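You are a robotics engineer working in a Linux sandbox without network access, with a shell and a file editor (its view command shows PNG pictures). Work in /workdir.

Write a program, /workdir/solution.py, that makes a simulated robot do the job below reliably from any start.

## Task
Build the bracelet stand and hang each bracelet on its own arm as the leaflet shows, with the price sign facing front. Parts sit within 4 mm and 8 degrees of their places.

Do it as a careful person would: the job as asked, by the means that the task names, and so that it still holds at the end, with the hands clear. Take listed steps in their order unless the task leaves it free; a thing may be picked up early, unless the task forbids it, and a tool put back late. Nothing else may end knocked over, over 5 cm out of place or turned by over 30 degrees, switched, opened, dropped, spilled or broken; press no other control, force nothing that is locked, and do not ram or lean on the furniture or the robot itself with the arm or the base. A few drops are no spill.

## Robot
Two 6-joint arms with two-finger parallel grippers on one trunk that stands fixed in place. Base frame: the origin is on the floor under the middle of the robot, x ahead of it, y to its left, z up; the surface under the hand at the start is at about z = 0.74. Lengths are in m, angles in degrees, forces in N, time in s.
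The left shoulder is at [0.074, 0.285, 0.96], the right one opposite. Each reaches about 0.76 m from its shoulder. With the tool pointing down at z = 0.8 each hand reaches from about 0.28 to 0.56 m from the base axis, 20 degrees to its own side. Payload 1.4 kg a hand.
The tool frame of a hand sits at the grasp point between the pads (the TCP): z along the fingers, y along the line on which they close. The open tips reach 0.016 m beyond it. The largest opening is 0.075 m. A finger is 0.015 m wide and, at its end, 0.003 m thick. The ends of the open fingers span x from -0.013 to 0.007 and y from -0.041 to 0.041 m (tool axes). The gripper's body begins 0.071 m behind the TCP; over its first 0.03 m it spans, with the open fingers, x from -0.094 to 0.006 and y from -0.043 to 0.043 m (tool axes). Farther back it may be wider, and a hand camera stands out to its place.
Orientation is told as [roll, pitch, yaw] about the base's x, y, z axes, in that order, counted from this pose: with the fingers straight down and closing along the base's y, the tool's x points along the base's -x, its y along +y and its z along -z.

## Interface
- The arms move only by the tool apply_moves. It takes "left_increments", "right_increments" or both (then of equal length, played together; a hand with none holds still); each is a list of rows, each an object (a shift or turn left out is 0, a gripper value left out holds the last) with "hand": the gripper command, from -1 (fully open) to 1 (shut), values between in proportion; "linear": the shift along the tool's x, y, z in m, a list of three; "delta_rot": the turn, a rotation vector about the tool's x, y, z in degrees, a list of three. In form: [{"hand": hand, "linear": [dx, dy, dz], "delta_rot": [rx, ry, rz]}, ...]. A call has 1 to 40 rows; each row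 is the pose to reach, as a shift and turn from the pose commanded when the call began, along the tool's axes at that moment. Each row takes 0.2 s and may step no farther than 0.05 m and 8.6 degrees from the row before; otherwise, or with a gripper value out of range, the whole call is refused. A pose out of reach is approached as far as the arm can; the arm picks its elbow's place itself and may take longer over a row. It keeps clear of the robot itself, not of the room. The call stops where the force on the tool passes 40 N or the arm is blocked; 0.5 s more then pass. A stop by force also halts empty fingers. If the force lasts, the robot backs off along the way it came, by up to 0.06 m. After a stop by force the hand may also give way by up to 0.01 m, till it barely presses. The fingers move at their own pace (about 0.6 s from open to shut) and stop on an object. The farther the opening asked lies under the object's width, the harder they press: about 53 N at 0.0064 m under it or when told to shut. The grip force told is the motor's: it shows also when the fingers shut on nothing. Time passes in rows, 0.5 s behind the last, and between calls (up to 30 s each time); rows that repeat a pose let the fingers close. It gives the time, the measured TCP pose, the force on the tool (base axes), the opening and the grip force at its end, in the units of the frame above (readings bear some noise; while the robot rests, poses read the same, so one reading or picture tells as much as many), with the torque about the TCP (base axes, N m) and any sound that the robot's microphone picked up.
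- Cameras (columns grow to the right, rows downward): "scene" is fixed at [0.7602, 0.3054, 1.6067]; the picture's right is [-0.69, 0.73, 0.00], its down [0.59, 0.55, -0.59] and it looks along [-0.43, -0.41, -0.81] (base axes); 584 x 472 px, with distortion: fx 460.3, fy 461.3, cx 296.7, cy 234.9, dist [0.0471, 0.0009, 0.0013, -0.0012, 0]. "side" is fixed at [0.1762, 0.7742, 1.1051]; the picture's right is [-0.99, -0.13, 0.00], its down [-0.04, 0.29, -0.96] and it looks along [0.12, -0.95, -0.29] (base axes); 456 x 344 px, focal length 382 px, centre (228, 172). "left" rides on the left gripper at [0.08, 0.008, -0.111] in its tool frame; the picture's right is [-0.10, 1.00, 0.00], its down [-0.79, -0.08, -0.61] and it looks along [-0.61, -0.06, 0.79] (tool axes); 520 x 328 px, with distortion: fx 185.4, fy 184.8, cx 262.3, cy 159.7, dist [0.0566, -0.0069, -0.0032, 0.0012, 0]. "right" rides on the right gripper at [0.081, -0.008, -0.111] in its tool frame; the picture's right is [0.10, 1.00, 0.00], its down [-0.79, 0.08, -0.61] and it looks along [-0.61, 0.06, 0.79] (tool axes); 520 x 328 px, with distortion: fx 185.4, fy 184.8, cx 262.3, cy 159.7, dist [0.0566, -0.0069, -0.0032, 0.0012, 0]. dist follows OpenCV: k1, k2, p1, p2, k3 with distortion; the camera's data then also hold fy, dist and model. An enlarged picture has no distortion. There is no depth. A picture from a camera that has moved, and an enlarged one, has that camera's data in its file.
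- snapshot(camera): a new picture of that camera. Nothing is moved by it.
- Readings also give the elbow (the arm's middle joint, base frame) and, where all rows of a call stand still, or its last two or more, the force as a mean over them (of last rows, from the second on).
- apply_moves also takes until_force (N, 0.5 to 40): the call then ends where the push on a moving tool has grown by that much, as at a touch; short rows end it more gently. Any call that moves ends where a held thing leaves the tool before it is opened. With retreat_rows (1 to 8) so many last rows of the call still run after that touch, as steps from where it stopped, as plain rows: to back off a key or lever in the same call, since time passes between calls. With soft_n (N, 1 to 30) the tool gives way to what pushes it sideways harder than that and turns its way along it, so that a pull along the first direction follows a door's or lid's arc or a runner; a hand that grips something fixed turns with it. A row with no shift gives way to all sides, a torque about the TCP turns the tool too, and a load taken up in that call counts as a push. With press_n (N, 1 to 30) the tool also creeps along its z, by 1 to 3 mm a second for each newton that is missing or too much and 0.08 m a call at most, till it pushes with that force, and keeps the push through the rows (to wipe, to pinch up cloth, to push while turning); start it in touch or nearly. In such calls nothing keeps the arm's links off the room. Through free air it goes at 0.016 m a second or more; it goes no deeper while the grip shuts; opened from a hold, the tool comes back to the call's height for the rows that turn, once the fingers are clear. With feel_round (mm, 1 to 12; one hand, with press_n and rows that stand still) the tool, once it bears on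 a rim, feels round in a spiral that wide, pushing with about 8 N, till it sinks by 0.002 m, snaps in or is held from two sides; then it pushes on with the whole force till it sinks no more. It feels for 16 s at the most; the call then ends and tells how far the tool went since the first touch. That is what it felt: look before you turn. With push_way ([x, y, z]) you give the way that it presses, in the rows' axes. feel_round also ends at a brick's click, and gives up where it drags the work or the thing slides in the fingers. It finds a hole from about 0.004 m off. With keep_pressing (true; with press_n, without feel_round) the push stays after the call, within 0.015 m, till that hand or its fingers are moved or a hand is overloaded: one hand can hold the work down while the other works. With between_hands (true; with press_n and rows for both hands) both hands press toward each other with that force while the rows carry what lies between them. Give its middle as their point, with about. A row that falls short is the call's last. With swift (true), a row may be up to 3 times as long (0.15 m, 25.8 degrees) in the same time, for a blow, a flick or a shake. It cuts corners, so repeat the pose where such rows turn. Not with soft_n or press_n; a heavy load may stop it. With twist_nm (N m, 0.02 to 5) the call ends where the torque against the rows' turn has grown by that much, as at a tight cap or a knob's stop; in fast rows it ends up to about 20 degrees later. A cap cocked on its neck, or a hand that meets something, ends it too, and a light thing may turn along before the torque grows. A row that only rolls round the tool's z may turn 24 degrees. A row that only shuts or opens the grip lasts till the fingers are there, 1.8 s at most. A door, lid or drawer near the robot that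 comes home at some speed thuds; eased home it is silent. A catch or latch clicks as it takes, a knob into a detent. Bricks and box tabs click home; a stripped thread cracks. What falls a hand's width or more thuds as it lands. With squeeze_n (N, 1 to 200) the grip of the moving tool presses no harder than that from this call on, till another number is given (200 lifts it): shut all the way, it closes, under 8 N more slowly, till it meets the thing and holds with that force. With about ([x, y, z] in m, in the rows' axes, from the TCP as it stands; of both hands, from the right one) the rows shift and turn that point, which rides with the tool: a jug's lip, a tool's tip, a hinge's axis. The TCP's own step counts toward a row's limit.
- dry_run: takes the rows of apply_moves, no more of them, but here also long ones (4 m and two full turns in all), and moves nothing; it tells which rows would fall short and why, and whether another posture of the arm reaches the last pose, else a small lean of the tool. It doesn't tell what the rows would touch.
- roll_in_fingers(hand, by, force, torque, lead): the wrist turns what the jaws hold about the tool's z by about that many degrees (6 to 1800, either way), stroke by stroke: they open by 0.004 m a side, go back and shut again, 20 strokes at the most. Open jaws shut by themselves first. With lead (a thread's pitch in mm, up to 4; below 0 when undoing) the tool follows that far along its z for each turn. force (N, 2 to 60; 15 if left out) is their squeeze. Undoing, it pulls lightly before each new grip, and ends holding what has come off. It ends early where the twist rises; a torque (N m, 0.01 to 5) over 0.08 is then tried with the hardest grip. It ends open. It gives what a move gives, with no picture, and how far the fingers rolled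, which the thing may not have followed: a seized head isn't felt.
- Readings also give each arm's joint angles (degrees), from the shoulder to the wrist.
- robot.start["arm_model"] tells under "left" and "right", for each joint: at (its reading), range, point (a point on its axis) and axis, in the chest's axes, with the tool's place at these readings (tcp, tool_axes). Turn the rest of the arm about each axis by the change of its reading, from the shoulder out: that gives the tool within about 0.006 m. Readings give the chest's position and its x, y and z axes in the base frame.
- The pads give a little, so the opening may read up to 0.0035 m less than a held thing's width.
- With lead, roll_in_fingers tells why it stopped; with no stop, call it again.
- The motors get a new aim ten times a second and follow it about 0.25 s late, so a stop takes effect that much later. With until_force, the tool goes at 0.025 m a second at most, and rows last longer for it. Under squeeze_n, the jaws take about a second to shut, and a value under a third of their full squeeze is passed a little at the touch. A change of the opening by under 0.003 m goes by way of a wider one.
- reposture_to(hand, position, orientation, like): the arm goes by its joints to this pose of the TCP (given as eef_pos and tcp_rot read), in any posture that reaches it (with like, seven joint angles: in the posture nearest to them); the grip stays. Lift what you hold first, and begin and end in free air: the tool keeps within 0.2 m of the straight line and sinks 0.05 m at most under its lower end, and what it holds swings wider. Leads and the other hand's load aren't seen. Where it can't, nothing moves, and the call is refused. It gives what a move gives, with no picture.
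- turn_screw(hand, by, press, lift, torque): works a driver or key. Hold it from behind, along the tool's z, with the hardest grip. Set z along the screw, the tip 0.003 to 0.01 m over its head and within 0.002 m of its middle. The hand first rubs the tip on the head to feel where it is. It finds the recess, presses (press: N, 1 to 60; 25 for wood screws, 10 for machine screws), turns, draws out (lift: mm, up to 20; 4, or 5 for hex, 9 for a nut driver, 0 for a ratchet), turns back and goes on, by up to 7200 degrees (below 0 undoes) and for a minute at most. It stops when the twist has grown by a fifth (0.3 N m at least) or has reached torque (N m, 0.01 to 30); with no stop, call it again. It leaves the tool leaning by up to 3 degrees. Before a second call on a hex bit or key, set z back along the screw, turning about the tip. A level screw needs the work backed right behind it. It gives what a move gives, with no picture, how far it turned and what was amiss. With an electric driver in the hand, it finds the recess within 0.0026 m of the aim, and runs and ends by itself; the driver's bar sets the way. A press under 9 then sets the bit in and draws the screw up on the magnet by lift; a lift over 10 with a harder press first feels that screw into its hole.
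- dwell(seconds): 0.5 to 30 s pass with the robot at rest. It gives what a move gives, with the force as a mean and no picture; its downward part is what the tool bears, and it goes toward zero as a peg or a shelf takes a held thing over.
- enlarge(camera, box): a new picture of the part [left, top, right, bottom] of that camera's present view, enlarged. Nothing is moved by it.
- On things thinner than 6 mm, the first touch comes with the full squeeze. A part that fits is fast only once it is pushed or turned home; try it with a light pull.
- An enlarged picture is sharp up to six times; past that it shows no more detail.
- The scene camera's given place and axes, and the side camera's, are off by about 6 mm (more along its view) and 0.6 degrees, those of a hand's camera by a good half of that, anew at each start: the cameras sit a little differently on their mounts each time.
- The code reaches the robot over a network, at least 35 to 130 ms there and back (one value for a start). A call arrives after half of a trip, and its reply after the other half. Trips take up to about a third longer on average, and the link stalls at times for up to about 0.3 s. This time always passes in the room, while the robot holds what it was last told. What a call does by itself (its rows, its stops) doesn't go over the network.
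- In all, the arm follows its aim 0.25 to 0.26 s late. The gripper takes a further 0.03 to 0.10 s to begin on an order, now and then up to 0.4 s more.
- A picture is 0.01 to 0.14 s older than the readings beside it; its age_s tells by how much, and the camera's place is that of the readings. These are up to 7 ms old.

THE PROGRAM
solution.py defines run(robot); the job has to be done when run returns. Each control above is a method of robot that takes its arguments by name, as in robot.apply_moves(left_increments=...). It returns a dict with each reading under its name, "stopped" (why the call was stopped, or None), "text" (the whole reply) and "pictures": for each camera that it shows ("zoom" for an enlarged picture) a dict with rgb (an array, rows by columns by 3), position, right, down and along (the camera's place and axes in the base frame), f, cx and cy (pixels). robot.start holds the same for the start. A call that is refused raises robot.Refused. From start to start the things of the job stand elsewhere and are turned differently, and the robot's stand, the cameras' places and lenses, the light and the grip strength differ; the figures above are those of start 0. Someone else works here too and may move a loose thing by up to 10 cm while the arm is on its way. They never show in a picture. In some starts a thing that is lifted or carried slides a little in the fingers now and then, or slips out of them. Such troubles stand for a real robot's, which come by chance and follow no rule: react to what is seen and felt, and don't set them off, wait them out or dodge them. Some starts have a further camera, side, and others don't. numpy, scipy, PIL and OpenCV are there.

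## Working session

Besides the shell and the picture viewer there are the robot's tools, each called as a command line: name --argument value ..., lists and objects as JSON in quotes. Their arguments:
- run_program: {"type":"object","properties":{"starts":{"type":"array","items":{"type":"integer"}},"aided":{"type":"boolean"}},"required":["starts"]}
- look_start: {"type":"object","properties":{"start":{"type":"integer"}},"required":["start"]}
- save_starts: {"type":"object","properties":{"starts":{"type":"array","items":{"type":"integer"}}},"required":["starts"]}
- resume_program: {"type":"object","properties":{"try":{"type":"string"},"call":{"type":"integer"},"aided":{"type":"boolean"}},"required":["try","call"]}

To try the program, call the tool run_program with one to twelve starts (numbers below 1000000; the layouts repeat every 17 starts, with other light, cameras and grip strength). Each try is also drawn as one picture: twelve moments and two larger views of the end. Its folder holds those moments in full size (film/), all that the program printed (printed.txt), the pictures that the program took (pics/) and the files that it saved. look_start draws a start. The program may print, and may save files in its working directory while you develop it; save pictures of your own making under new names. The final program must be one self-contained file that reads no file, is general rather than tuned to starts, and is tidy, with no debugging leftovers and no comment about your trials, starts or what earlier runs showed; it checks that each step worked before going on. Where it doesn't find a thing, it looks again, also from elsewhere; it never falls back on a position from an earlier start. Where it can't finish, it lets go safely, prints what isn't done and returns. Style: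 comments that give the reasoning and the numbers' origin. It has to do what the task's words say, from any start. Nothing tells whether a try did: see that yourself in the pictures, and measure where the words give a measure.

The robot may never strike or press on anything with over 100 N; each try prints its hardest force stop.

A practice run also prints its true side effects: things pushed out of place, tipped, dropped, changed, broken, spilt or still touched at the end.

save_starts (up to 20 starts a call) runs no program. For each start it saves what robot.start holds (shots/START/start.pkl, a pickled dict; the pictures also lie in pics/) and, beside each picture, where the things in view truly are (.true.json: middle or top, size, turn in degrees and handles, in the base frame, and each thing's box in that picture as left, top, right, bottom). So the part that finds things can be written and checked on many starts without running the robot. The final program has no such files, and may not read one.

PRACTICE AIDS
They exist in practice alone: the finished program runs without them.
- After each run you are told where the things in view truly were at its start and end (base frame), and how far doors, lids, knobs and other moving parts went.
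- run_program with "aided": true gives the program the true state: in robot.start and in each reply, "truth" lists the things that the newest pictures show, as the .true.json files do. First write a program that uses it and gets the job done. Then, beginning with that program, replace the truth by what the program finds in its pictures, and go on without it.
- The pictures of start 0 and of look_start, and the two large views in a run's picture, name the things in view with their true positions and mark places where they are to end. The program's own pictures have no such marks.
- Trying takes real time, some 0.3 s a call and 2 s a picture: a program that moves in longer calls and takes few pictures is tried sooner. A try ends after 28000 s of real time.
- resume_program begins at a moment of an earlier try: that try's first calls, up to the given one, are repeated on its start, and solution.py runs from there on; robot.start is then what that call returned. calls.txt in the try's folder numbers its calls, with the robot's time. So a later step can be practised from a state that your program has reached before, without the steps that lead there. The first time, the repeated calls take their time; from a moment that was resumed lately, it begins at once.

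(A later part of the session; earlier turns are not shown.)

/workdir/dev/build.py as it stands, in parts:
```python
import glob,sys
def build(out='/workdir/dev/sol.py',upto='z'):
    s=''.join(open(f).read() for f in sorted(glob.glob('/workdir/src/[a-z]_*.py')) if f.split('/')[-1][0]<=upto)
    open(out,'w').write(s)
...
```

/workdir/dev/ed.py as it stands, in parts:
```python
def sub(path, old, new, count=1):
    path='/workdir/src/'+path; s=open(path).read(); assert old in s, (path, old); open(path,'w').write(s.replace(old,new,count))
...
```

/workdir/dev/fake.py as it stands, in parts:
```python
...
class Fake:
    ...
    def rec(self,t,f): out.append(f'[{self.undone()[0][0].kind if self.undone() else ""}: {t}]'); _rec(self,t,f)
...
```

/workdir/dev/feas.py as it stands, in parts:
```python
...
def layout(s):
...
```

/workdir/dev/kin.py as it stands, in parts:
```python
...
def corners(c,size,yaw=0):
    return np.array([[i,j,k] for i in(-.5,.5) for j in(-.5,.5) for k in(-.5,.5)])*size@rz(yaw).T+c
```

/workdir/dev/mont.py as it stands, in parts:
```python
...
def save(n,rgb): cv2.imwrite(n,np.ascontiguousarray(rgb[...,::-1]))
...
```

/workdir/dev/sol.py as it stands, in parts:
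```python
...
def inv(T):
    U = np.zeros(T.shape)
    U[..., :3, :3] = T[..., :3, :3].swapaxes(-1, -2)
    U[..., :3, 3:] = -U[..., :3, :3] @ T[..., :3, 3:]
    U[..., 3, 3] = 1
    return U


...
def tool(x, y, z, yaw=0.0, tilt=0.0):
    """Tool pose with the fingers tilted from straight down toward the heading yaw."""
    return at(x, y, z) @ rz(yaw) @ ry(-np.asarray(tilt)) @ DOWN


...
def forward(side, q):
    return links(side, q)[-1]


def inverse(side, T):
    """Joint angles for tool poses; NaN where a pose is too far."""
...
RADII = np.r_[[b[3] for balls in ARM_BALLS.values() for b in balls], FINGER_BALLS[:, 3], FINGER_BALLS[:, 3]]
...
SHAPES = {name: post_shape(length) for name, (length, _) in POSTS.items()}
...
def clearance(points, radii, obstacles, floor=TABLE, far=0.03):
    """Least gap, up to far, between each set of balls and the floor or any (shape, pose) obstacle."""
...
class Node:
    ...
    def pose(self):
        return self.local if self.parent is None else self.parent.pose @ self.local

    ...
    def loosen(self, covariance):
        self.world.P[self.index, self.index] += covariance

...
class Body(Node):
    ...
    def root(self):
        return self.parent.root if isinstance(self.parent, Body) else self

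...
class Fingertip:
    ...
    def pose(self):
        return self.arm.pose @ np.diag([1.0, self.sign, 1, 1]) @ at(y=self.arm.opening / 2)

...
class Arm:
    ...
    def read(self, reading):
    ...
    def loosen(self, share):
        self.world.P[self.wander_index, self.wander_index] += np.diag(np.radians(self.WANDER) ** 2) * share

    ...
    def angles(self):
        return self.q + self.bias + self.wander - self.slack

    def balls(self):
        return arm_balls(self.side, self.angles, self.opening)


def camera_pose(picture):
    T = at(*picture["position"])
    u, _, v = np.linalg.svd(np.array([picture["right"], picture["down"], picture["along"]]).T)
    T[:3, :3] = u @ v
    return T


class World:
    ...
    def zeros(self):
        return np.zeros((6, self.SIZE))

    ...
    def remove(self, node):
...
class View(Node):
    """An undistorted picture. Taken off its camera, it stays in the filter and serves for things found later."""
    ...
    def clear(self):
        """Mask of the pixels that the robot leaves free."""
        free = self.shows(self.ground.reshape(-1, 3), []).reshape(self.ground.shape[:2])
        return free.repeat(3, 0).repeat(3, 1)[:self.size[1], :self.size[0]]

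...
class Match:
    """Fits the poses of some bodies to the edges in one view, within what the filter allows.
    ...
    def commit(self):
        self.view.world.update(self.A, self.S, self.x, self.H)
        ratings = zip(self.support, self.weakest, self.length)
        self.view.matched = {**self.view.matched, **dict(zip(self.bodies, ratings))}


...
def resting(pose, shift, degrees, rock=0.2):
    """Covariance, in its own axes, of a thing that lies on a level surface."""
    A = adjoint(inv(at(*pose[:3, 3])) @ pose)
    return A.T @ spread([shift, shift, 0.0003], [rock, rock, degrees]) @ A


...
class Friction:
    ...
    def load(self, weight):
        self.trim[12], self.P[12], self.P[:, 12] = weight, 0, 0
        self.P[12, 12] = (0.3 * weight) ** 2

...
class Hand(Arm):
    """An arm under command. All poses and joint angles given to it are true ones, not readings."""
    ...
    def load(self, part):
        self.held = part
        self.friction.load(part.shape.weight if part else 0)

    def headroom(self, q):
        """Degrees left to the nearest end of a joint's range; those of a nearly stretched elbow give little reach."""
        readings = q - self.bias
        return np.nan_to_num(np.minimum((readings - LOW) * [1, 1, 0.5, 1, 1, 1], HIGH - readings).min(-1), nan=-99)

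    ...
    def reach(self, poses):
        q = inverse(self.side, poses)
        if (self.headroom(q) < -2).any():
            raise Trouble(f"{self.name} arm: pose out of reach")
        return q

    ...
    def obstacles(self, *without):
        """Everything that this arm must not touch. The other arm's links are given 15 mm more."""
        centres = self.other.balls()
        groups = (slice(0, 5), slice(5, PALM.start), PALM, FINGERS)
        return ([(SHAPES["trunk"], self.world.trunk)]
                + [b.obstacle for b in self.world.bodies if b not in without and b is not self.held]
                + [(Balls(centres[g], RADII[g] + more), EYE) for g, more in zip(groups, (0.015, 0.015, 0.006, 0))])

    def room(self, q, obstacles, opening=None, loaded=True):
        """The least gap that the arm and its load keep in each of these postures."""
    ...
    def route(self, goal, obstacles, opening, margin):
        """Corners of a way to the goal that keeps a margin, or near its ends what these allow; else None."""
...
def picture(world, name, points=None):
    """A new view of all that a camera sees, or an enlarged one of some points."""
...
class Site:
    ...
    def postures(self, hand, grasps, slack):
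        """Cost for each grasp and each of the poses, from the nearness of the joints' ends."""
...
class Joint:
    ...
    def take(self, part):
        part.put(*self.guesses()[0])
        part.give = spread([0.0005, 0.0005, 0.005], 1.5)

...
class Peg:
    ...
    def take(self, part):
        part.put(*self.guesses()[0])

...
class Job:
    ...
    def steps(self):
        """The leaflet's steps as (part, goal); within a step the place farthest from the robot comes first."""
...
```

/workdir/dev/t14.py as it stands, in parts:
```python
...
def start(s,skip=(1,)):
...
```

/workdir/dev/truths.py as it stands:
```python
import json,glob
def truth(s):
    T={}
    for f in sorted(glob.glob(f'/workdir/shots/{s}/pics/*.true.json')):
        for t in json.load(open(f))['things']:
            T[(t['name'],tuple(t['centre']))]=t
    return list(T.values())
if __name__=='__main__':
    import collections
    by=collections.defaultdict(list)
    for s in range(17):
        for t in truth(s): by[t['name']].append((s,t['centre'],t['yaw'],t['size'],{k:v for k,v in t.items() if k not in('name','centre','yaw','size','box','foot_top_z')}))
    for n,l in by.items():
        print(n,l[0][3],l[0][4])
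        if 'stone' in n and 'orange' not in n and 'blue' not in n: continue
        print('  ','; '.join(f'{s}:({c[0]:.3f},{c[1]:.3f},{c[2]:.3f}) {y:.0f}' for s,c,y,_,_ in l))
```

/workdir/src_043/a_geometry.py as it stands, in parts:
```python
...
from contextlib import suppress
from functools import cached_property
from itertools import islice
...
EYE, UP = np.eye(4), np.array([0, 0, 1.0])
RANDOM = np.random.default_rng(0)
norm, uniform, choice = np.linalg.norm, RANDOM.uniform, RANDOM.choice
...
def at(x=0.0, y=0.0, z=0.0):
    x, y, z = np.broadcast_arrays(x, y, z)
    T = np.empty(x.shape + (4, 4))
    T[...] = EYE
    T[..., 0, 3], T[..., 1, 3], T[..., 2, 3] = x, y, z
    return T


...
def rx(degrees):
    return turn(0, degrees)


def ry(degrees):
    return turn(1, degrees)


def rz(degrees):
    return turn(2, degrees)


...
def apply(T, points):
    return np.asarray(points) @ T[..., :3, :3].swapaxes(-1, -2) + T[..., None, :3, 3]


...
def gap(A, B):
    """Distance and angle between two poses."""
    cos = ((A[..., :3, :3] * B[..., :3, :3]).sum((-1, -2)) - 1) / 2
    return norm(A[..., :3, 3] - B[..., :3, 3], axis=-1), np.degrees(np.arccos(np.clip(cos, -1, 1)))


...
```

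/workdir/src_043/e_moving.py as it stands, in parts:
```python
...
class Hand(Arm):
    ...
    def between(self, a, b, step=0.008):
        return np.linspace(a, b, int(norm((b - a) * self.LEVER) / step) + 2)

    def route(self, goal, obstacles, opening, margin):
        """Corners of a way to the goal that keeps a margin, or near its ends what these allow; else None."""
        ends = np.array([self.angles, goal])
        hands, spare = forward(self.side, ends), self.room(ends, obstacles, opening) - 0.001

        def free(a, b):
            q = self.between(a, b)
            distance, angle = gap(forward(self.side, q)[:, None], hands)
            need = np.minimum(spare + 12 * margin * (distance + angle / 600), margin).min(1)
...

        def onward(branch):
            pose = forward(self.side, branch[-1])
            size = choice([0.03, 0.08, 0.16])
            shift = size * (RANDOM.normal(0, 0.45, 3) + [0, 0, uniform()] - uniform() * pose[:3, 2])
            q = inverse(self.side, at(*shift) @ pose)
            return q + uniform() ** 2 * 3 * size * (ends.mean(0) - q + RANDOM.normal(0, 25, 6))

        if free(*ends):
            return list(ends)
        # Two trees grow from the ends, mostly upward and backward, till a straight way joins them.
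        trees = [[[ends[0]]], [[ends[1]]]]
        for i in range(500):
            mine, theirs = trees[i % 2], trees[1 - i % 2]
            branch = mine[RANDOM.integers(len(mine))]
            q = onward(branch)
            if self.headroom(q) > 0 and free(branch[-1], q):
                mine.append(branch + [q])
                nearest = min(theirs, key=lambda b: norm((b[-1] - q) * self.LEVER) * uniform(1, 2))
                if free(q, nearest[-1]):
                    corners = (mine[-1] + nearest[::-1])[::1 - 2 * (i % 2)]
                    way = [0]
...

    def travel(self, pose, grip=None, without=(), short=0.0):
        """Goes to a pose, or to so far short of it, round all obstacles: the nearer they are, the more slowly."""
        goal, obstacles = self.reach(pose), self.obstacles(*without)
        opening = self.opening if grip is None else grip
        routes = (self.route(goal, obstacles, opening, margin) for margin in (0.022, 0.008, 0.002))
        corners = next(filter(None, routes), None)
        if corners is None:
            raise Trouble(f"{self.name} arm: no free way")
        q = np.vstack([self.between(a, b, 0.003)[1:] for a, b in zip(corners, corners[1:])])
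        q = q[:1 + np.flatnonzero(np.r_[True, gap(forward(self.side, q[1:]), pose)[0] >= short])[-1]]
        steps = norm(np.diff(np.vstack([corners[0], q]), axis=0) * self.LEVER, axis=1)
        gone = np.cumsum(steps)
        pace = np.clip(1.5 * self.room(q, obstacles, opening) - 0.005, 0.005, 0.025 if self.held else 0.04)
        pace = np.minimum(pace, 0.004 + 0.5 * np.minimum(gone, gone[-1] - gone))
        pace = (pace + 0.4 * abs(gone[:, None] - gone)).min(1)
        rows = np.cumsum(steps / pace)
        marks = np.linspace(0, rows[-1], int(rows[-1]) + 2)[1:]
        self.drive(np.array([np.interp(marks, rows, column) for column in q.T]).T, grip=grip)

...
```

View /workdir/v/a.png

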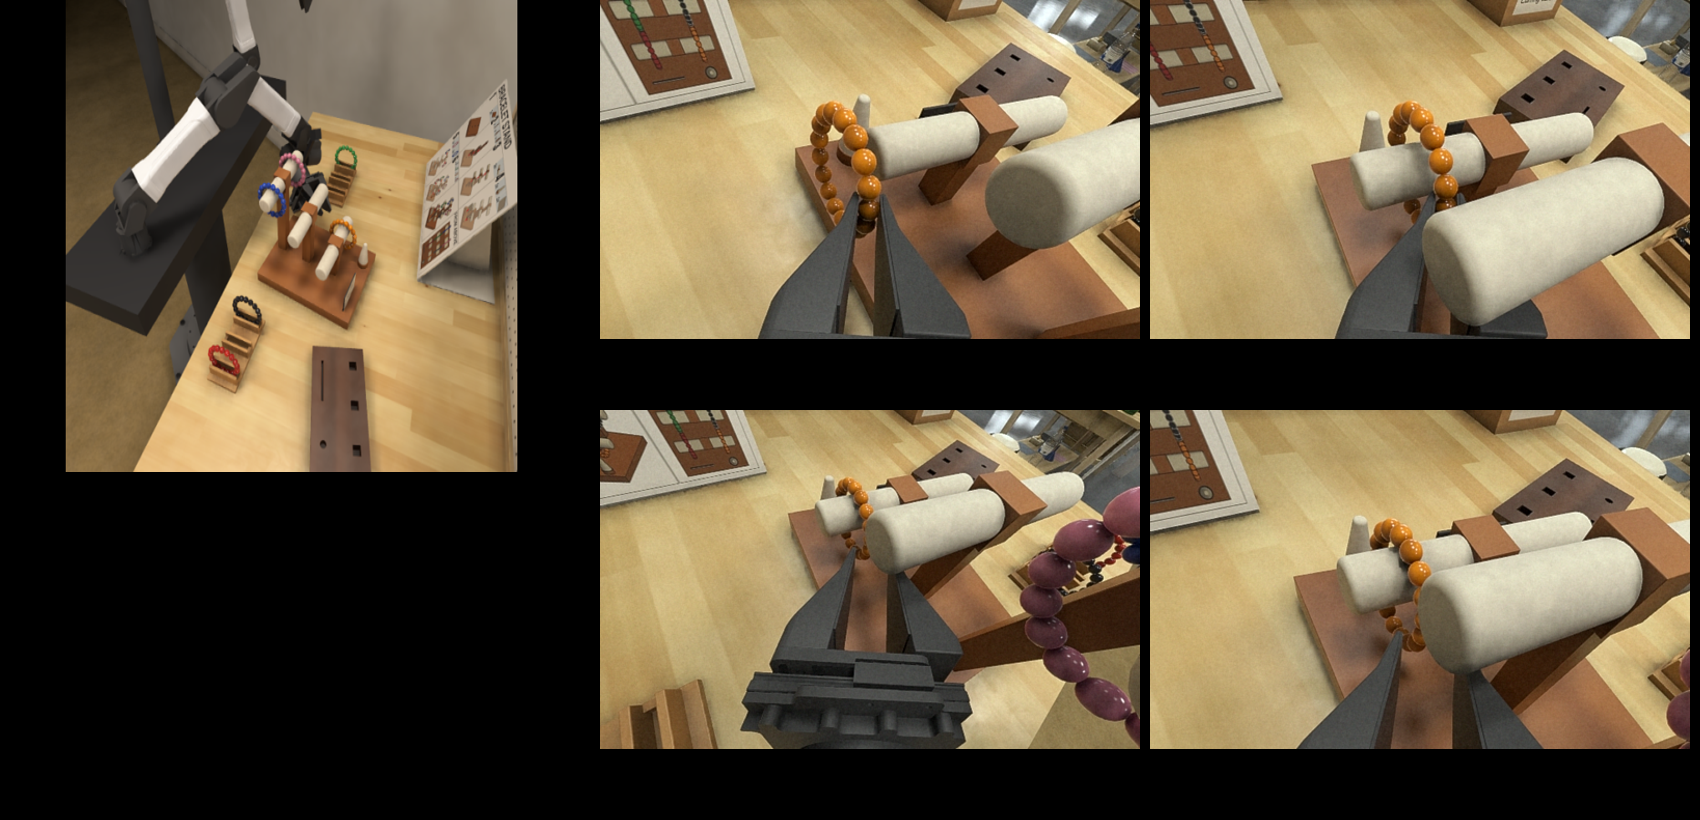

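```bash
cd /workdir; cat dev/feas.py | head -40; cat dev/mont.py; ls shots | tr '\n' ' '; cat runs/043_start215/pics/615_zoom.json; tail -60 runs/043_start205/calls.txt | tr '\n' ' '; ls runs/043_start205/pics | grep png | tail -60 | tr '\n' ' '
```

```text
from sol import *
from truths import truth
import time
def layout(s):
    W={};nb=0;rings={}
    for t in truth(s):
        n=t['name'];c=t['centre'];y=t['yaw']
        if n=='stand base': W['base']=('base',at(c[0],c[1],TABLE)@rz(y))
        elif n in POSTS: W[n]=(n,at(c[0],c[1],TABLE+(0 if n=='short post' else .006))@rz(y))
        elif n=='ring cone': W['cone']=('cone',at(c[0],c[1],TABLE))
        elif 'sign' in n: W['sign']=('sign',at(c[0],c[1],.754)@rz(y))
        elif 'linen' in n: W['bar%d'%nb]=('bar',at(c[0],c[1],TABLE+BAR_HALF)@rz(y));nb+=1
        elif 'stone' in n: k=n.split()[0]; W[k]=(k,at(*c)@rz(y+90))
    for k in BRACELETS:
        T=W[k][1].copy();T[2,3]=TABLE; W['holder '+k]=('slot',T)
    T=W['tall post'][1].copy();T[:3,3]=(T[:3,3]+W['medium post'][1][:3,3])/2;T[2,3]=TABLE; W['rack']=('rack',T)
    W['trunk']=('trunk',EYE)
    return W

def feasible(side,H,offs,opening,obs,margin=.001):
    idx=np.arange(len(H))
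    for f in offs: 
        if len(idx): idx=idx[headroom(inverse(side,f(H[idx])))>0]
    for f in offs:
        if len(idx): idx=idx[clearance(arm_balls(side,inverse(side,f(H[idx])),opening),RADII,obs)>margin]
    ok=np.zeros(len(H),bool); ok[idx]=True; return ok
def study(s,shift=EYE,N=12000,only=None):
    t0=time.time(); W=layout(s); B=W['base'][1]; out=[]
    B=B@shift; W['base']=('base',B)
    posts=sorted(POSTS,key=lambda n:-(B@at(y=POSTS[n][1]))[0,3])
    jobs=[(n,B@at(0,POSTS[n][1],BASE_TOP-TENON)) for n in posts]
    bars=sorted([n for n in W if n.startswith('bar')],key=lambda n:W[n][1][0,3])
    top={n:B@at(0,POSTS[n][1],BASE_TOP-2*TENON+POSTS[n][0]+BAR_HALF) for n in POSTS}
    jobs+=[(b,top[n]) for b,n in zip(bars,posts)]
    jobs+=[('cone',B@at(*CONE_HOLE,BASE_TOP-.012)),('sign',B@at(*SIGN_SLOT,BASE_TOP-.01))]
    R=[(c,top[n]@at(x,0,-.009)@rz(90)) for c,(n,x) in BRACELETS.items()]
    jobs+=R[:2]+sorted(R[2:],key=lambda j:-j[1][0,3])
    for n,goal in jobs:
        k,T=W[n]; sh=SHAPES[k]; obs=[(SHAPES[a],X) for m,(a,X) in W.items() if m!=n]; W[n]=(k,goal)
        if only and not any(o in n for o in only): continue
import pickle, cv2, numpy as np, sys
def mont(ims, cols):
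    h=max(i.shape[0] for i in ims); w=max(i.shape[1] for i in ims)
    rows=(len(ims)+cols-1)//cols
    M=np.zeros((rows*h,cols*w,3),np.uint8)
    for k,i in enumerate(ims):
        M[k//cols*h:k//cols*h+i.shape[0],k%cols*w:k%cols*w+i.shape[1]]=i
    return M
def save(n,rgb): cv2.imwrite(n,np.ascontiguousarray(rgb[...,::-1]))
def load(s): return pickle.load(open(f'/workdir/shots/{s}/start.pkl','rb'))
0 1 10 11 12 13 14 15 16 17 18 2 24 3 31 34 35 4 41 5 51 6 7 8 9 {"position": [0.4198, 0.0306, 0.9698], "right": [-0.5708, -0.7854, 0.2393], "down": [-0.761, 0.3968, -0.5132], "along": [0.3082, -0.4751, -0.8242], "f": 308.1, "cx": 270.1, "cy": 255.2, "age_s": 0.049}777 1882.3 s enlarge 778 1888.7 s apply_moves 779 1889.7 s apply_moves 780 1894.3 s apply_moves 781 1894.3 s enlarge 782 1898.5 s apply_moves 783 1898.5 s enlarge 784 1903.9 s apply_moves 785 1904.0 s enlarge 786 1909.4 s apply_moves 787 1909.4 s enlarge 788 1914.0 s apply_moves 789 1914.1 s enlarge 790 1914.2 s dry_run 791 1918.3 s apply_moves 792 1918.3 s enlarge 793 1924.8 s apply_moves 794 1924.8 s enlarge 795 1929.7 s enlarge 796 1936.8 s enlarge 797 1944.4 s enlarge 798 1952.3 s enlarge 799 1960.0 s enlarge 800 1967.3 s enlarge 801 1972.2 s apply_moves 802 1976.8 s apply_moves 803 1976.9 s enlarge 804 1981.1 s apply_moves 805 1981.1 s enlarge 806 1986.5 s apply_moves 807 1986.5 s enlarge 808 1992.0 s apply_moves 809 1992.0 s enlarge 810 1996.6 s apply_moves 811 1996.7 s enlarge 812 2000.9 s apply_moves 813 2000.9 s enlarge 814 2007.3 s apply_moves 815 2008.3 s apply_moves 816 2012.9 s apply_moves 817 2012.9 s enlarge 818 2017.1 s apply_moves 819 2017.2 s enlarge 820 2022.5 s apply_moves 821 2022.6 s enlarge 822 2028.0 s apply_moves 823 2028.0 s enlarge 824 2032.7 s apply_moves 825 2032.7 s enlarge 826 2032.8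 s dry_run 827 2036.9 s apply_moves 828 2037.0 s enlarge 829 2043.4 s apply_moves 830 2043.4 s enlarge 831 2048.5 s enlarge 832 2055.8 s enlarge 833 2063.1 s enlarge 834 2070.7 s enlarge 835 2078.0 s enlarge 836 2084.8 s enlarge 784_zoom.png 785_zoom.png 786_zoom.png 790_zoom.png 792_zoom.png 794_zoom.png 796_zoom.png 798_zoom.png 800_zoom.png 804_zoom.png 806_zoom.png 808_zoom.png 810_zoom.png 812_zoom.png 815_zoom.png 817_zoom.png 818_zoom.png 819_zoom.png 821_zoom.png 822_zoom.png 823_zoom.png 824_zoom.png 827_zoom.png 829_zoom.png 831_zoom.png 833_zoom.png 835_zoom.png 838_zoom.png 842_zoom.png 844_zoom.png 846_zoom.png 848_zoom.png 851_zoom.png 854_zoom.png 856_zoom.png 857_zoom.png 858_zoom.png 859_zoom.png 860_zoom.png 861_zoom.png 862_zoom.png 865_zoom.png 867_zoom.png 869_zoom.png 871_zoom.png 873_zoom.png 875_zoom.png 879_zoom.png 882_zoom.png 884_zoom.png 886_zoom.png 888_zoom.png 891_zoom.png 893_zoom.png 894_zoom.png 895_zoom.png 896_zoom.png 897_zoom.png 898_zoom.png 899_zoom.png 
```

save_starts --starts '[205,215]'

```text
shots/205: start.pkl, pics/000_scene.true.json, pics/000_right.true.json, pics/000_left.true.json, pics/000_side.true.json
shots/215: start.pkl, pics/000_scene.true.json, pics/000_right.true.json, pics/000_left.true.json, pics/000_side.true.json
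```

```bash
cd /workdir; cat > dev/nook.py <<'EOF'
"""The state at the end of 043_start215, rebuilt from the truth and the last picture."""
import json,time,sys,numpy as np,cv2
from sol import *
from mont import load
from feas import layout
class R:
    class Refused(Exception): pass
def world215():
    r=R(); r.start=load(215); job=Job(r); W=job.world; k=0; slots=list(job.slots.values())
    for n,(kind,T) in layout(215).items():
        if kind=='trunk': continue
        if kind=='bar': k+=1; n=f'bar {k}'
        (slots.pop() if kind=='slot' else job.things[n]).local=T
    job.things['base'].loosen(resting(job.things['base'].pose,.0005,.4))
    for part,goal in job.steps():
        if part.kind not in ('red','black','green'): goal.take(part)
    j=json.load(open('/workdir/runs/043_start215/pics/615_zoom.json')); j['rgb']=cv2.imread('/workdir/runs/043_start215/pics/615_zoom.png')[...,::-1]
    L,h=W.arms; h.q=h.seen_q=inverse(-1,camera_pose(j)@inv(W.cameras['right'].local)); h.opening=.025; h.pose=forward(-1,h.angles)
    L.q=L.seen_q=inverse(1,tool(0.2,0.5,1.05,50,15)); L.pose=forward(1,L.angles)
    j=json.load(open('/workdir/runs/043_start215/pics/614_zoom.json')); j['rgb']=cv2.imread('/workdir/runs/043_start215/pics/614_zoom.png')[...,::-1]
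    v=View(W,'right',j); B=[b for b in W.bodies if b.root.kind=='base']
    m=Match(v,B,30); m.commit(); W.remove(v)
    return job,h,m
if __name__=='__main__':
    job,h,m=world215(); print(m.score,h.angles.round(1),h.headroom(h.angles),h.pose.round(3))
    obs=h.obstacles()
    for s,T in obs:
        r=clearance(h.balls()[None],RADII,[(s,T)],0)[0]
        if r<.03: print([k for k,x in SHAPES.items() if x is s],T[:3,3].round(3),'%.1f'%(r*1e3))
    print('room',h.room(h.angles[None],obs))
    goal=h.reach(tool(0.2,-0.5,1.05,-50,15))
    for margin in (.022,.008,.002):
        for _ in range(4):
            t=time.time(); w=h.route(goal,obs,h.opening,margin); print(margin,w and len(w),'%.1f s'%(time.time()-t))
EOF
cd dev; export OMP_NUM_THREADS=1 OPENBLAS_NUM_THREADS=1; python nook.py; python - <<'EOF'
from PIL import Image
d='/workdir/runs/043_start205/pics/'
import glob
fs=[f for f in sorted(glob.glob(d+'*_zoom.png')) if 745<=int(f.split('/')[-1][:3])<=786]
print([f[-12:-9] for f in fs])
W=Image.new('RGB',(6*330,((len(fs)+5)//6)*215))
for k,f in enumerate(fs): W.paste(Image.open(f).resize((326,210)),(330*(k%6),215*(k//6)))
W.save('/workdir/v/a.png')
EOF
```

```text
0.9470538884076373 [ 54.4  64.8  70.1  58.4  68.3 -83.3] 6.292195954753467 [[ 0.356 -0.613  0.705  0.46 ]
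 [-0.134 -0.78  -0.611 -0.035]
 [ 0.925  0.123 -0.36   0.851]
 [ 0.     0.     0.     1.   ]]
['trunk'] [0. 0. 0.] 24.5
['base'] [ 0.467 -0.113  0.74 ] 11.0
['bar'] [ 0.364 -0.096  0.946] 20.6
['bar'] [ 0.439 -0.108  0.891] 12.4
['halo'] [ 0.371 -0.047  0.934] 17.3
['halo'] [ 0.522 -0.066  0.822] 19.2
room [0.01096903]
0.022 None 1.0 s
0.022 None 0.7 s
0.022 None 0.8 s
0.022 None 0.6 s
0.008 None 0.8 s
0.008 None 0.6 s
0.008 None 0.7 s
0.008 6 1.1 s
0.002 None 0.9 s
0.002 None 1.0 s
0.002 4 0.5 s
0.002 None 0.9 s
['746', '747', '748', '752', '754', '756', '758', '761', '763', '767', '769', '771', '773', '775', '778', '780', '781', '782', '783', '784', '785', '786']
```

View /workdir/v/a.png

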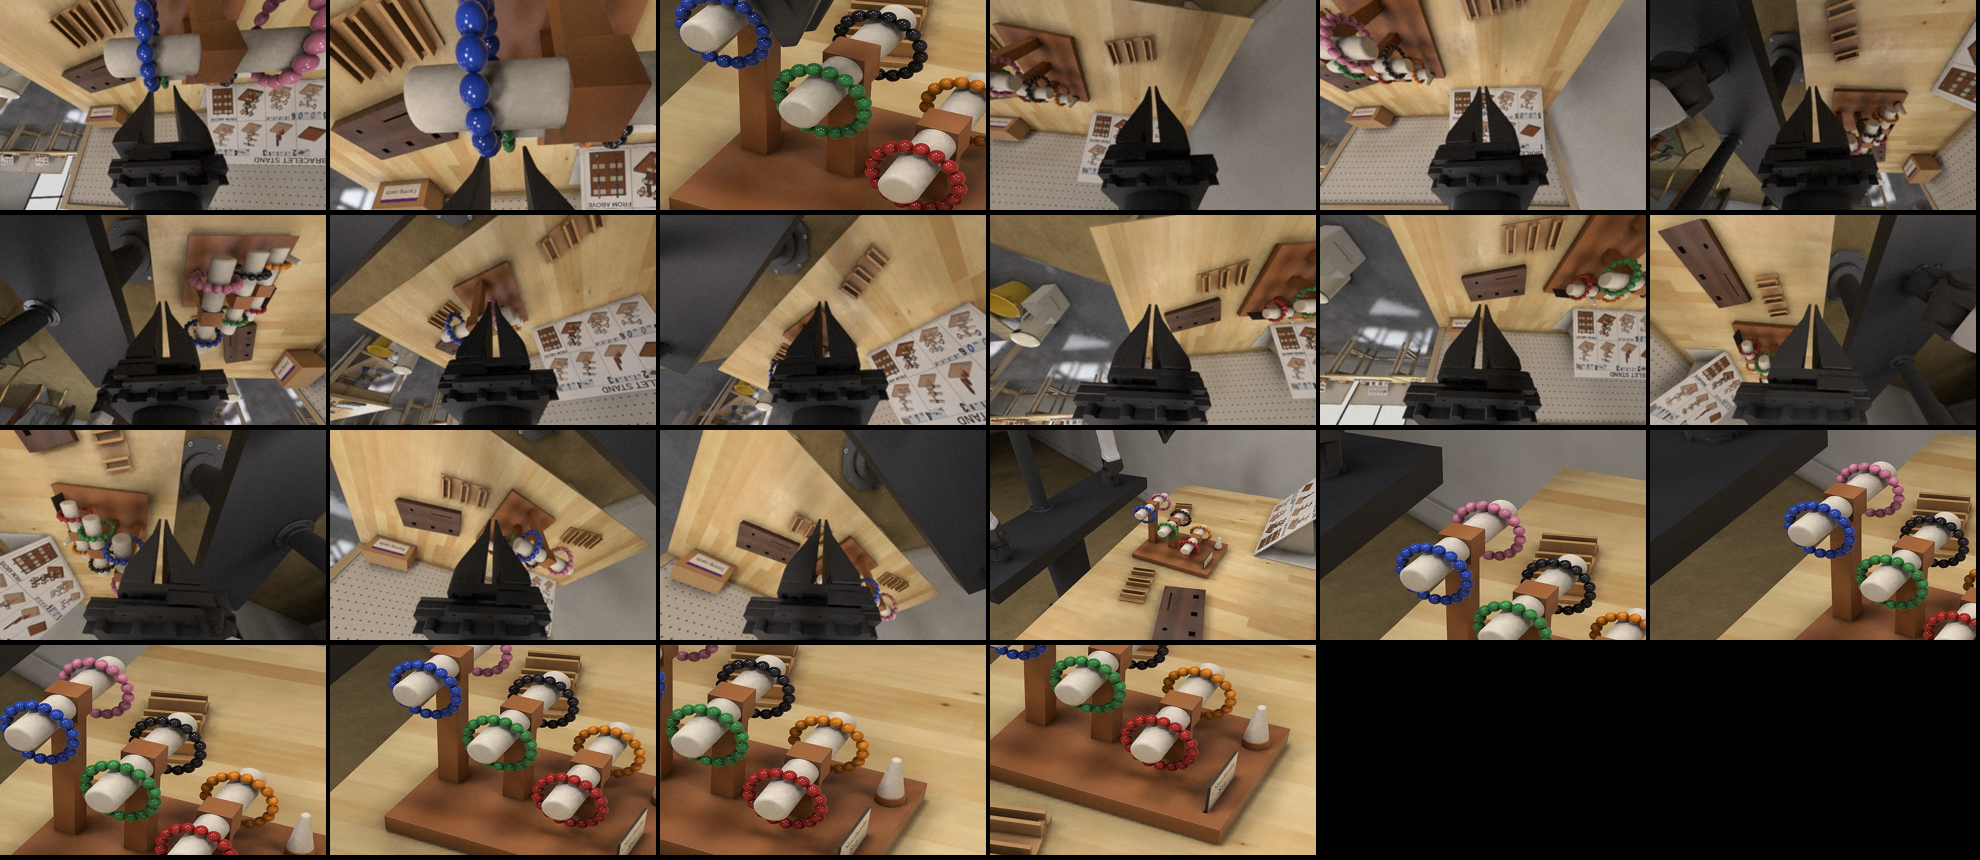

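```bash
cd /workdir; cat > /tmp/e1.py <<'EOF'
import sys; sys.path.insert(0,'/workdir/dev')
from ed import *
between('e_moving.py','    def route(self, goal','        def onward(branch):','''    def way_out(self, start, room, need):
        """Corners of a way from a nook toward the open, found by a dense tree of short steps in all directions."""
        branches, rooms, n = [[start]], room(start[None]), 100
        for _ in range(25):
            if rooms.max() > 0.028:
                break
            tips = np.array([branch[-1] for branch in branches])
            poses = forward(self.side, tips)
            # The tree grows most where it is still thin and where there is room.
            marks = apply(poses, [(0, 0, 0), (0, 0, -0.1)]).reshape(-1, 6)
            weights = (np.maximum(rooms, 0) + 0.002) / (cdist(marks, marks) < 0.025).sum(1) ** 2
            chosen = choice(len(tips), n, p=weights / weights.sum())
            a, b, c = RANDOM.normal(0, 4, (3, n))
            aims = inverse(self.side, at(*RANDOM.normal(0, 0.018, (3, n))) @ poses[chosen] @ rx(a) @ ry(b) @ rz(c))
            # Near a stretched elbow a short step of the hand is a long one of the arm.
            steps = np.nan_to_num(aims - tips[chosen])
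            steps *= 0.04 / np.maximum(norm(steps * self.LEVER, axis=1), 0.04)[:, None]
            q = tips[chosen] + np.linspace(0, steps, 7)[1:]
            gaps = room(q.reshape(-1, 6)).reshape(-1, n)
            fits = (gaps >= need(q.reshape(-1, 6)).reshape(-1, n)) & (self.headroom(q) >= min(self.headroom(start), 0))
            counts = np.minimum.accumulate(fits).sum(0) * steps.any(1)
            grown = np.flatnonzero(counts)
            branches += [branches[chosen[k]] + [q[counts[k] - 1, k]] for k in grown]
            rooms = np.r_[rooms, gaps[counts[grown] - 1, grown]]
        return branches[rooms.argmax()]

    def route(self, goal, obstacles, opening, margin):
        """Corners of a way to the goal that keeps a margin, or near its ends what these allow; else None."""
        room = partial(self.room, obstacles=obstacles, opening=opening)
        ends = np.array([self.angles, goal])
        hands, spare = forward(self.side, ends), room(ends) - 0.001

        def need(q):
            distance, angle = gap(forward(self.side, q)[:, None], hands)
            return np.minimum(spare + 12 * abs(margin) * (distance + angle / 600), margin).min(1)

        def free(a, b):
            q = self.between(a, b)
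            return all((room(some) >= need(some)).all() for some in (q[::5], q))

''')
sub('e_moving.py','''        for i in range(500):
            mine, theirs''','''        for i in range(800):
            if i == 300:
                trees = [[self.way_out(end, room, need)] for end in ends]
            mine, theirs''')
sub('e_moving.py','''        # Two trees grow from the ends, mostly upward and backward, till a straight way joins them.
''','''        # Two trees grow from the ends, mostly upward and backward, till a straight way joins them. If they
        # don't soon, an end may lie in a nook, and they start anew from the open.
''')
sub('a_geometry.py','from functools import cached_property','from functools import cached_property, partial')
EOF
python /tmp/e1.py; python dev/build.py; cd dev; export OMP_NUM_THREADS=1 OPENBLAS_NUM_THREADS=1; cat > t70.py <<'EOF'
from nook import *
job,h,m=world215(); obs=h.obstacles(); q0=h.q.copy()
goal=h.reach(tool(0.2,-0.5,1.05,-50,15))
for trial in range(10):
    if trial:
        while True:
            h.q=q0+RANDOM.normal(0,1,6)*[.6,.6,.6,1.5,1.5,2]
            if h.room(h.angles[None],obs)[0]>0: break
    out=[]
    for margin in (.022,.008,.002):
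        t=time.time(); w=h.route(goal,obs,h.opening,margin)
        if w: q=np.vstack([h.between(a,b,.002) for a,b in zip(w,w[1:])]); r=h.room(q,obs).min()*1e3
        out.append(f"{margin}: {w and len(w)} {r if w else 0:.1f}mm {time.time()-t:.1f}s")
    print('%.1f'%(h.room(h.angles[None],obs)[0]*1e3),' | '.join(out),flush=True)
EOF
python t70.py
```

```text
11.0 0.022: None 0.0mm 2.2s | 0.008: 4 8.5mm 2.0s | 0.002: 5 2.3mm 1.6s
7.2 0.022: None 0.0mm 1.3s | 0.008: 4 7.2mm 0.9s | 0.002: 4 7.2mm 0.9s
4.0 0.022: 5 4.0mm 1.3s | 0.008: None 0.0mm 1.7s | 0.002: 4 4.0mm 1.3s
2.3 0.022: None 0.0mm 1.5s | 0.008: 5 2.3mm 0.8s | 0.002: None 0.0mm 1.8s
7.4 0.022: None 0.0mm 1.9s | 0.008: None 0.0mm 1.8s | 0.002: 4 7.4mm 1.4s
13.1 0.022: None 0.0mm 1.6s | 0.008: None 0.0mm 1.6s | 0.002: 4 4.9mm 1.0s
5.7 0.022: None 0.0mm 1.5s | 0.008: 4 5.7mm 1.1s | 0.002: 5 3.5mm 0.9s
7.4 0.022: None 0.0mm 1.6s | 0.008: None 0.0mm 1.6s | 0.002: 6 2.5mm 1.6s
4.5 0.022: None 0.0mm 1.7s | 0.008: None 0.0mm 1.4s | 0.002: 4 4.4mm 1.3s
8.7 0.022: 6 8.7mm 1.5s | 0.008: 5 8.7mm 1.5s | 0.002: 4 6.2mm 0.8s
```

```bash
cd /workdir/dev; export OMP_NUM_THREADS=1 OPENBLAS_NUM_THREADS=1; cat > t70.py <<'EOF'
from nook import *
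job,h,m=world215(); obs=h.obstacles(); q0=h.q.copy()
goal=h.reach(tool(0.2,-0.5,1.05,-50,15))
_w=Hand.way_out; log=[]
def w(self,start,room,need):
    t=time.time(); b=_w(self,start,room,need)
    if len(b)>1: log.append('[%d n, %.0fmm, moved %s %.1fs]'%(len(b),room(b[-1][None])[0]*1e3,((forward(-1,b[-1])-forward(-1,b[0]))[:3,3]*1e3).round(),time.time()-t))
    return b
Hand.way_out=w
rng=np.random.default_rng(1); ok=np.zeros(3)
for trial in range(12):
    if trial:
        while True:
            h.q=q0+rng.normal(0,1,6)*[.6,.6,.6,1.5,1.5,2]
            if h.room(h.angles[None],obs)[0]>0: break
    out=[]
    for k,margin in enumerate((.022,.008,.002)):
        t=time.time(); log.clear(); w=h.route(goal,obs,h.opening,margin); ok[k]+=bool(w)
        out.append(f"{w and len(w)} {' '.join(log)}")
    print('%.1f'%(h.room(h.angles[None],obs)[0]*1e3),' | '.join(out),flush=True)
print(ok)
EOF
python t70.py
```

```text
11.0 None [9 n, 30mm, moved [-41.  38.   4.] 1.1s] | 4 [5 n, 30mm, moved [-54.  44.   3.] 0.3s] | 5 [6 n, 29mm, moved [-61.  73.  27.] 0.4s]
6.6 None [7 n, 30mm, moved [-69.  57.  10.] 0.5s] | 5 [5 n, 30mm, moved [-13.  68.  41.] 0.3s] | 4 [4 n, 28mm, moved [-36.  67.  13.] 0.3s]
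7.9 None [11 n, 29mm, moved [-60.  42.  20.] 1.1s] | None [4 n, 29mm, moved [-64.  48.   1.] 0.2s] | 4 [6 n, 29mm, moved [-58.  56.   6.] 0.3s]
9.3 None [8 n, 29mm, moved [-42.  40.  -4.] 1.5s] | 5 [4 n, 29mm, moved [-47.  40.  -1.] 0.2s] | 4 [5 n, 29mm, moved [ 1. 65. 44.] 0.3s]
6.4 None [6 n, 29mm, moved [-74.  32.  -6.] 0.5s] | 4 [7 n, 29mm, moved [-34.  80.   8.] 0.4s] | 4 [4 n, 29mm, moved [-44.  40.  -7.] 0.2s]
0.5 None [6 n, 28mm, moved [-65.  36.  -9.] 0.4s] | None [6 n, 28mm, moved [-69.  48.  18.] 0.3s] | 5 [5 n, 28mm, moved [ 9. 71.  6.] 0.3s]
5.9 4 [4 n, 30mm, moved [-51.  48.  -5.] 0.2s] | 4 [3 n, 30mm, moved [-46.  36.   3.] 0.2s] | 4 [6 n, 30mm, moved [-45.  33.   3.] 0.3s]
9.7 None [8 n, 30mm, moved [-57.  35.   4.] 0.6s] | None [6 n, 29mm, moved [-73.  41.  -4.] 0.3s] | None [5 n, 29mm, moved [-71.  37. -19.] 0.3s]
7.6 None [5 n, 29mm, moved [-51.  49.  -1.] 0.3s] | 5 [6 n, 30mm, moved [-28.  71.  28.] 0.3s] | 4 [6 n, 30mm, moved [-76.  42.   5.] 0.3s]
7.6 5 [7 n, 29mm, moved [-37.  60.  24.] 0.4s] | None [4 n, 28mm, moved [-54.  34.  11.] 0.2s] | 4 [5 n, 30mm, moved [-46.  45.   6.] 0.3s]
11.6 7 [12 n, 30mm, moved [-47.  56.  29.] 1.7s] | None [4 n, 28mm, moved [-47.  33.  16.] 0.2s] | 5 [4 n, 29mm, moved [-7. 63. 41.] 0.2s]
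10.8 None [4 n, 15mm, moved [-8.  8. -2.] 1.8s] | None [4 n, 30mm, moved [-52.  49.  16.] 0.2s] | 5 [8 n, 30mm, moved [-98.   5.   4.] 0.5s]
[ 3.  6. 11.]
```

```bash
cd /workdir; cat > /tmp/e1.py <<'EOF'
import sys; sys.path.insert(0,'/workdir/dev')
from ed import *
between('e_moving.py','    def way_out(self','    def travel(self','''    def sprouts(self, tips, rooms, toward, n=60):
        """Picks postures of a search tree, most where it is thin and has room, and a short step for each."""
        poses = forward(self.side, tips)
        marks = apply(poses, [(0, 0, 0), (0, 0, -0.1)]).reshape(-1, 6)
        weights = (np.maximum(rooms, 0) + 0.002) / (cdist(marks, marks) < 0.03).sum(1) ** 2
        chosen = choice(len(tips), n, p=weights / weights.sum())
        q, poses, sizes = tips[chosen], poses[chosen], np.clip(4 * rooms[chosen, None], 0.04, 0.1)
        # The hand mostly keeps its bearing and goes up and back, as it must in a nook; at times the joints go freely.
        shifts = sizes * (RANDOM.normal(0, 0.45, (n, 3)) + uniform(0, 0.6, (n, 1)) * (UP - poses[:, :3, 2] / 2))
        a, b, c = RANDOM.normal(0, 4, (3, n))
        steps = np.nan_to_num(inverse(self.side, at(*shifts.T) @ poses @ rx(a) @ ry(b) @ rz(c)) - q)
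        steps += uniform(0, 1, (n, 1)) ** 3 * 3 * sizes * (toward - q + RANDOM.normal(0, 40, (n, 6)))
        return chosen, steps * sizes / np.maximum(norm(steps * self.LEVER, axis=1, keepdims=True), sizes)

    def route(self, goal, obstacles, opening, margin):
        """Corners of a way to the goal that keeps a margin, or near its ends what these allow; else None."""
        ends = np.array([self.angles, goal])
        hands, at_ends = forward(self.side, ends), self.room(ends, obstacles, opening)
        headroom = min(*self.headroom(ends), 0) - 0.01

        def check(postures):
            """The room in each posture, and whether it is enough."""
            q, shape = postures.reshape(-1, 6), postures.shape[:-1]
            distance, angle = gap(forward(self.side, q)[:, None], hands)
            need = np.minimum(at_ends - 0.001 + 12 * abs(margin) * (distance + angle / 600), margin).min(1)
            room = self.room(q, obstacles, opening)
            return room.reshape(shape), ((room >= need) & (self.headroom(q) > headroom)).reshape(shape)

        def free(a, b):
            q = self.between(a, b)
            return check(q[::5])[1].all() and check(q)[1].all()

        def straighten(corners):
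            if len(corners) == 1:
                return corners
            k = next(k for k in range(len(corners) - 1, 0, -1) if k == 1 or free(corners[0], corners[k]))
            return corners[:1] + straighten(corners[k:])

        if free(*ends):
            return list(ends)
        # Two trees of branches grow from the ends in turn, till a straight way joins a new tip to the other tree.
        trees, rooms = [[[end]] for end in ends], [at_ends[:1], at_ends[1:]]
        for me in (0, 1) * 20:
            tips, theirs = (np.array([branch[-1] for branch in trees[k]]) for k in (me, 1 - me))
            chosen, steps = self.sprouts(tips, rooms[me], ends[1 - me])
            q = tips[chosen] + np.linspace(0, steps, 9)[1:]
            room, enough = check(q)
            counts = np.minimum.accumulate(enough).sum(0)
            grown = np.flatnonzero(counts)
            new, room = q[counts[grown] - 1, grown], room[counts[grown] - 1, grown]
            branches = [trees[me][k] + [tip] for k, tip in zip(chosen[grown], new)]
            trees[me], rooms[me] = trees[me] + branches, np.r_[rooms[me], room]
            if branches:
                # Near and roomy pairs are tried, first all together and coarsely.
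                costs = cdist(new * self.LEVER, theirs * self.LEVER) - 10 * (room[:, None] + rooms[1 - me])
                partners = (costs + uniform(0, 0.15, costs.shape)).argmin(1)
                likely = np.flatnonzero(check(np.linspace(new, theirs[partners], 9)[1:-1])[1].all(0))
                for k in sorted(likely, key=lambda k: costs[k, partners[k]])[:4]:
                    if free(new[k], theirs[partners[k]]):
                        return straighten((branches[k] + trees[1 - me][partners[k]][::-1])[::1 - 2 * me])
        return None

''')
sub('a_geometry.py','from functools import cached_property, partial','from functools import cached_property')
EOF
python /tmp/e1.py; python dev/build.py; cd dev; export OMP_NUM_THREADS=1 OPENBLAS_NUM_THREADS=1; cat > t70.py <<'EOF'
from nook import *
job,h,m=world215(); obs=h.obstacles(); q0=h.q.copy()
goal=h.reach(tool(0.2,-0.5,1.05,-50,15))
rng=np.random.default_rng(1); ok=np.zeros(3)
for trial in range(12):
    if trial:
        while True:
            h.q=q0+rng.normal(0,1,6)*[.6,.6,.6,1.5,1.5,2]
            if h.room(h.angles[None],obs)[0]>0: break
    out=[]
    for k,margin in enumerate((.022,.008,.002)):
        t=time.time(); w=h.route(goal,obs,h.opening,margin); ok[k]+=bool(w)
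        if w: q=np.vstack([h.between(a,b,.002) for a,b in zip(w,w[1:])]); r=h.room(q,obs).min()*1e3
        out.append(f"{w and len(w)} {r if w else 0:.1f}mm {len(q)*2 if w else 0} {time.time()-t:.1f}s")
    print('%.1f'%(h.room(h.angles[None],obs)[0]*1e3),' | '.join(out),flush=True)
print(ok)
EOF
python t70.py
```

```text
11.0 None 0.0mm 0 3.1s | 4 10.5mm 1512 1.1s | 5 2.1mm 1422 0.9s
6.6 6 6.6mm 1442 1.0s | 4 6.6mm 1384 1.2s | 5 3.5mm 1564 1.2s
7.9 6 7.9mm 1616 3.3s | 4 7.9mm 1612 1.4s | 4 7.9mm 1524 1.5s
9.3 6 9.3mm 1700 3.1s | 4 9.2mm 1512 0.9s | 5 3.6mm 1510 1.4s
6.4 None 0.0mm 0 3.0s | 5 6.4mm 1468 1.2s | 5 1.9mm 1652 1.3s
0.5 5 0.5mm 1610 1.7s | 5 0.5mm 1434 1.4s | 4 0.5mm 1556 1.6s
5.9 5 5.9mm 1772 2.8s | 6 5.9mm 1634 1.3s | 4 4.5mm 1458 1.0s
9.7 None 0.0mm 0 3.1s | 5 9.6mm 1522 1.2s | 4 5.6mm 1434 0.9s
7.6 5 7.6mm 1562 2.4s | 5 7.6mm 1592 1.2s | 6 1.9mm 1516 1.2s
7.6 None 0.0mm 0 3.1s | 4 7.6mm 1520 1.8s | 5 2.4mm 1682 1.2s
11.6 None 0.0mm 0 3.0s | 5 8.1mm 1488 1.5s | 5 2.5mm 1670 1.4s
10.8 None 0.0mm 0 2.9s | 4 10.8mm 1638 1.5s | 5 2.6mm 1552 1.1s
[ 6. 12. 12.]
```

```bash
cd /workdir/dev; export OMP_NUM_THREADS=1 OPENBLAS_NUM_THREADS=1; cat > t71.py <<'EOF'
import sys,re,textwrap,time,pickle,numpy as np,sol
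args=sys.argv[1:]; sys.argv=sys.argv[:1]
import fake
src=open('/workdir/src_043/e_moving.py').read(); src=src[src.index('    def route(self'):src.index('    def travel(self')]
ns=dict(vars(sol)); exec(textwrap.dedent(src),ns); old=ns['route']; new=sol.Hand.route
_t=sol.Hand.travel; rec=[]
def travel(self,pose,grip=None,without=(),short=0.):
    goal,obs=self.reach(pose),self.obstacles(*without); op=self.opening if grip is None else grip; row=[]
    for f in (old,new):
        t=time.time()
        for m in (.022,.008,.002):
            w=f(self,goal,obs,op,m)
            if w: break
        t=time.time()-t
        if w and len(w)==2 and m==.022: row=None; break
        if w:
            q=np.vstack([self.between(a,b,.004) for a,b in zip(w,w[1:])]); r=self.room(q,obs,op)
            z=sol.forward(self.side,q)[:,2,3]
            row.append([m*1e3,len(q)*4,(r<.02).sum()*4,(r<.008).sum()*4,z.mean(),len(w),t])
        else: row.append([0,0,0,0,0,0,t])
    if row: rec.append(row)
    return _t(self,pose,grip,without,short)
sol.Hand.travel=travel
for s in args:
    n=len(rec); fake.trial(int(s)); R=np.array(rec[n:])
    np.set_printoptions(precision=2,suppress=True,linewidth=200)
    for k in (0,1): print('  ','old new'.split()[k],len(R),'margins',[(R[:,k,0]==m).sum().item() for m in (22,8,2,0)],R[(R[:,:,0]>0).all(1),k,1:].mean(0),flush=True)
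EOF
(timeout 570 python t71.py 215 0 2 13 > /tmp/a.txt 2>&1 &); timeout 570 python t71.py 205 6 7 14 > /tmp/b.txt 2>&1; sleep 3; cat /tmp/a.txt /tmp/b.txt
```

```text
215 take_over:green | undone 0 calls 204 dry 1 t 718 cpu 108
   old 33 margins [32, 1, 0, 0] [838.67  56.73   3.64   0.95   3.55   0.16]
   new 33 margins [33, 0, 0, 0] [670.06  36.36   1.7    0.93   3.7    0.26]
0 drag[0.04 0.   0.  ] | undone 0 calls 213 dry 24 t 775 cpu 94
   old 44 margins [40, 4, 0, 0] [986.64  40.36   3.27   0.97   3.5    0.21]
   new 44 margins [42, 2, 0, 0] [822.91  33.18   3.     0.95   3.84   0.42]
205  | undone 0 calls 199 dry 0 t 695 cpu 92
   old 34 margins [33, 1, 0, 0] [768.71  47.29   1.41   0.95   3.35   0.12]
   new 34 margins [34, 0, 0, 0] [602.35  30.71   1.18   0.93   3.53   0.18]
6  | undone 0 calls 210 dry 17 t 706 cpu 54
   old 34 margins [34, 0, 0, 0] [991.65  34.     0.24   0.96   3.68   0.12]
   new 34 margins [34, 0, 0, 0] [774.59  27.53   0.24   0.93   3.88   0.33]
7 take_over:bar | undone 0 calls 207 dry 1 t 720 cpu 55
   old 41 margins [41, 0, 0, 0] [986.54  29.27   0.68   0.95   3.56   0.09]
   new 41 margins [41, 0, 0, 0] [784.39  24.39   0.29   0.93   3.8    0.27]
14 [sign: the sign has no grasp that brings it to its place] [sign: the sign has no grasp that brings it to its place] [sign: the sign has no grasp that brings it to its place] [sign: the sign has no grasp that brings it to its place] [sign: the sign has no grasp that brings it to its place] [sign: the sign has no grasp that brings it to its place] [sign: the sign has no grasp that brings it to its place] | undone 7 calls 100 dry 1 t 338 cpu 47
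   old 23 margins [23, 0, 0, 0] [812.87  40.87   0.17   0.93   3.43   0.07]
   new 23 margins [23, 0, 0, 0] [628.35  34.61   0.17   0.91   3.74   0.21]
```

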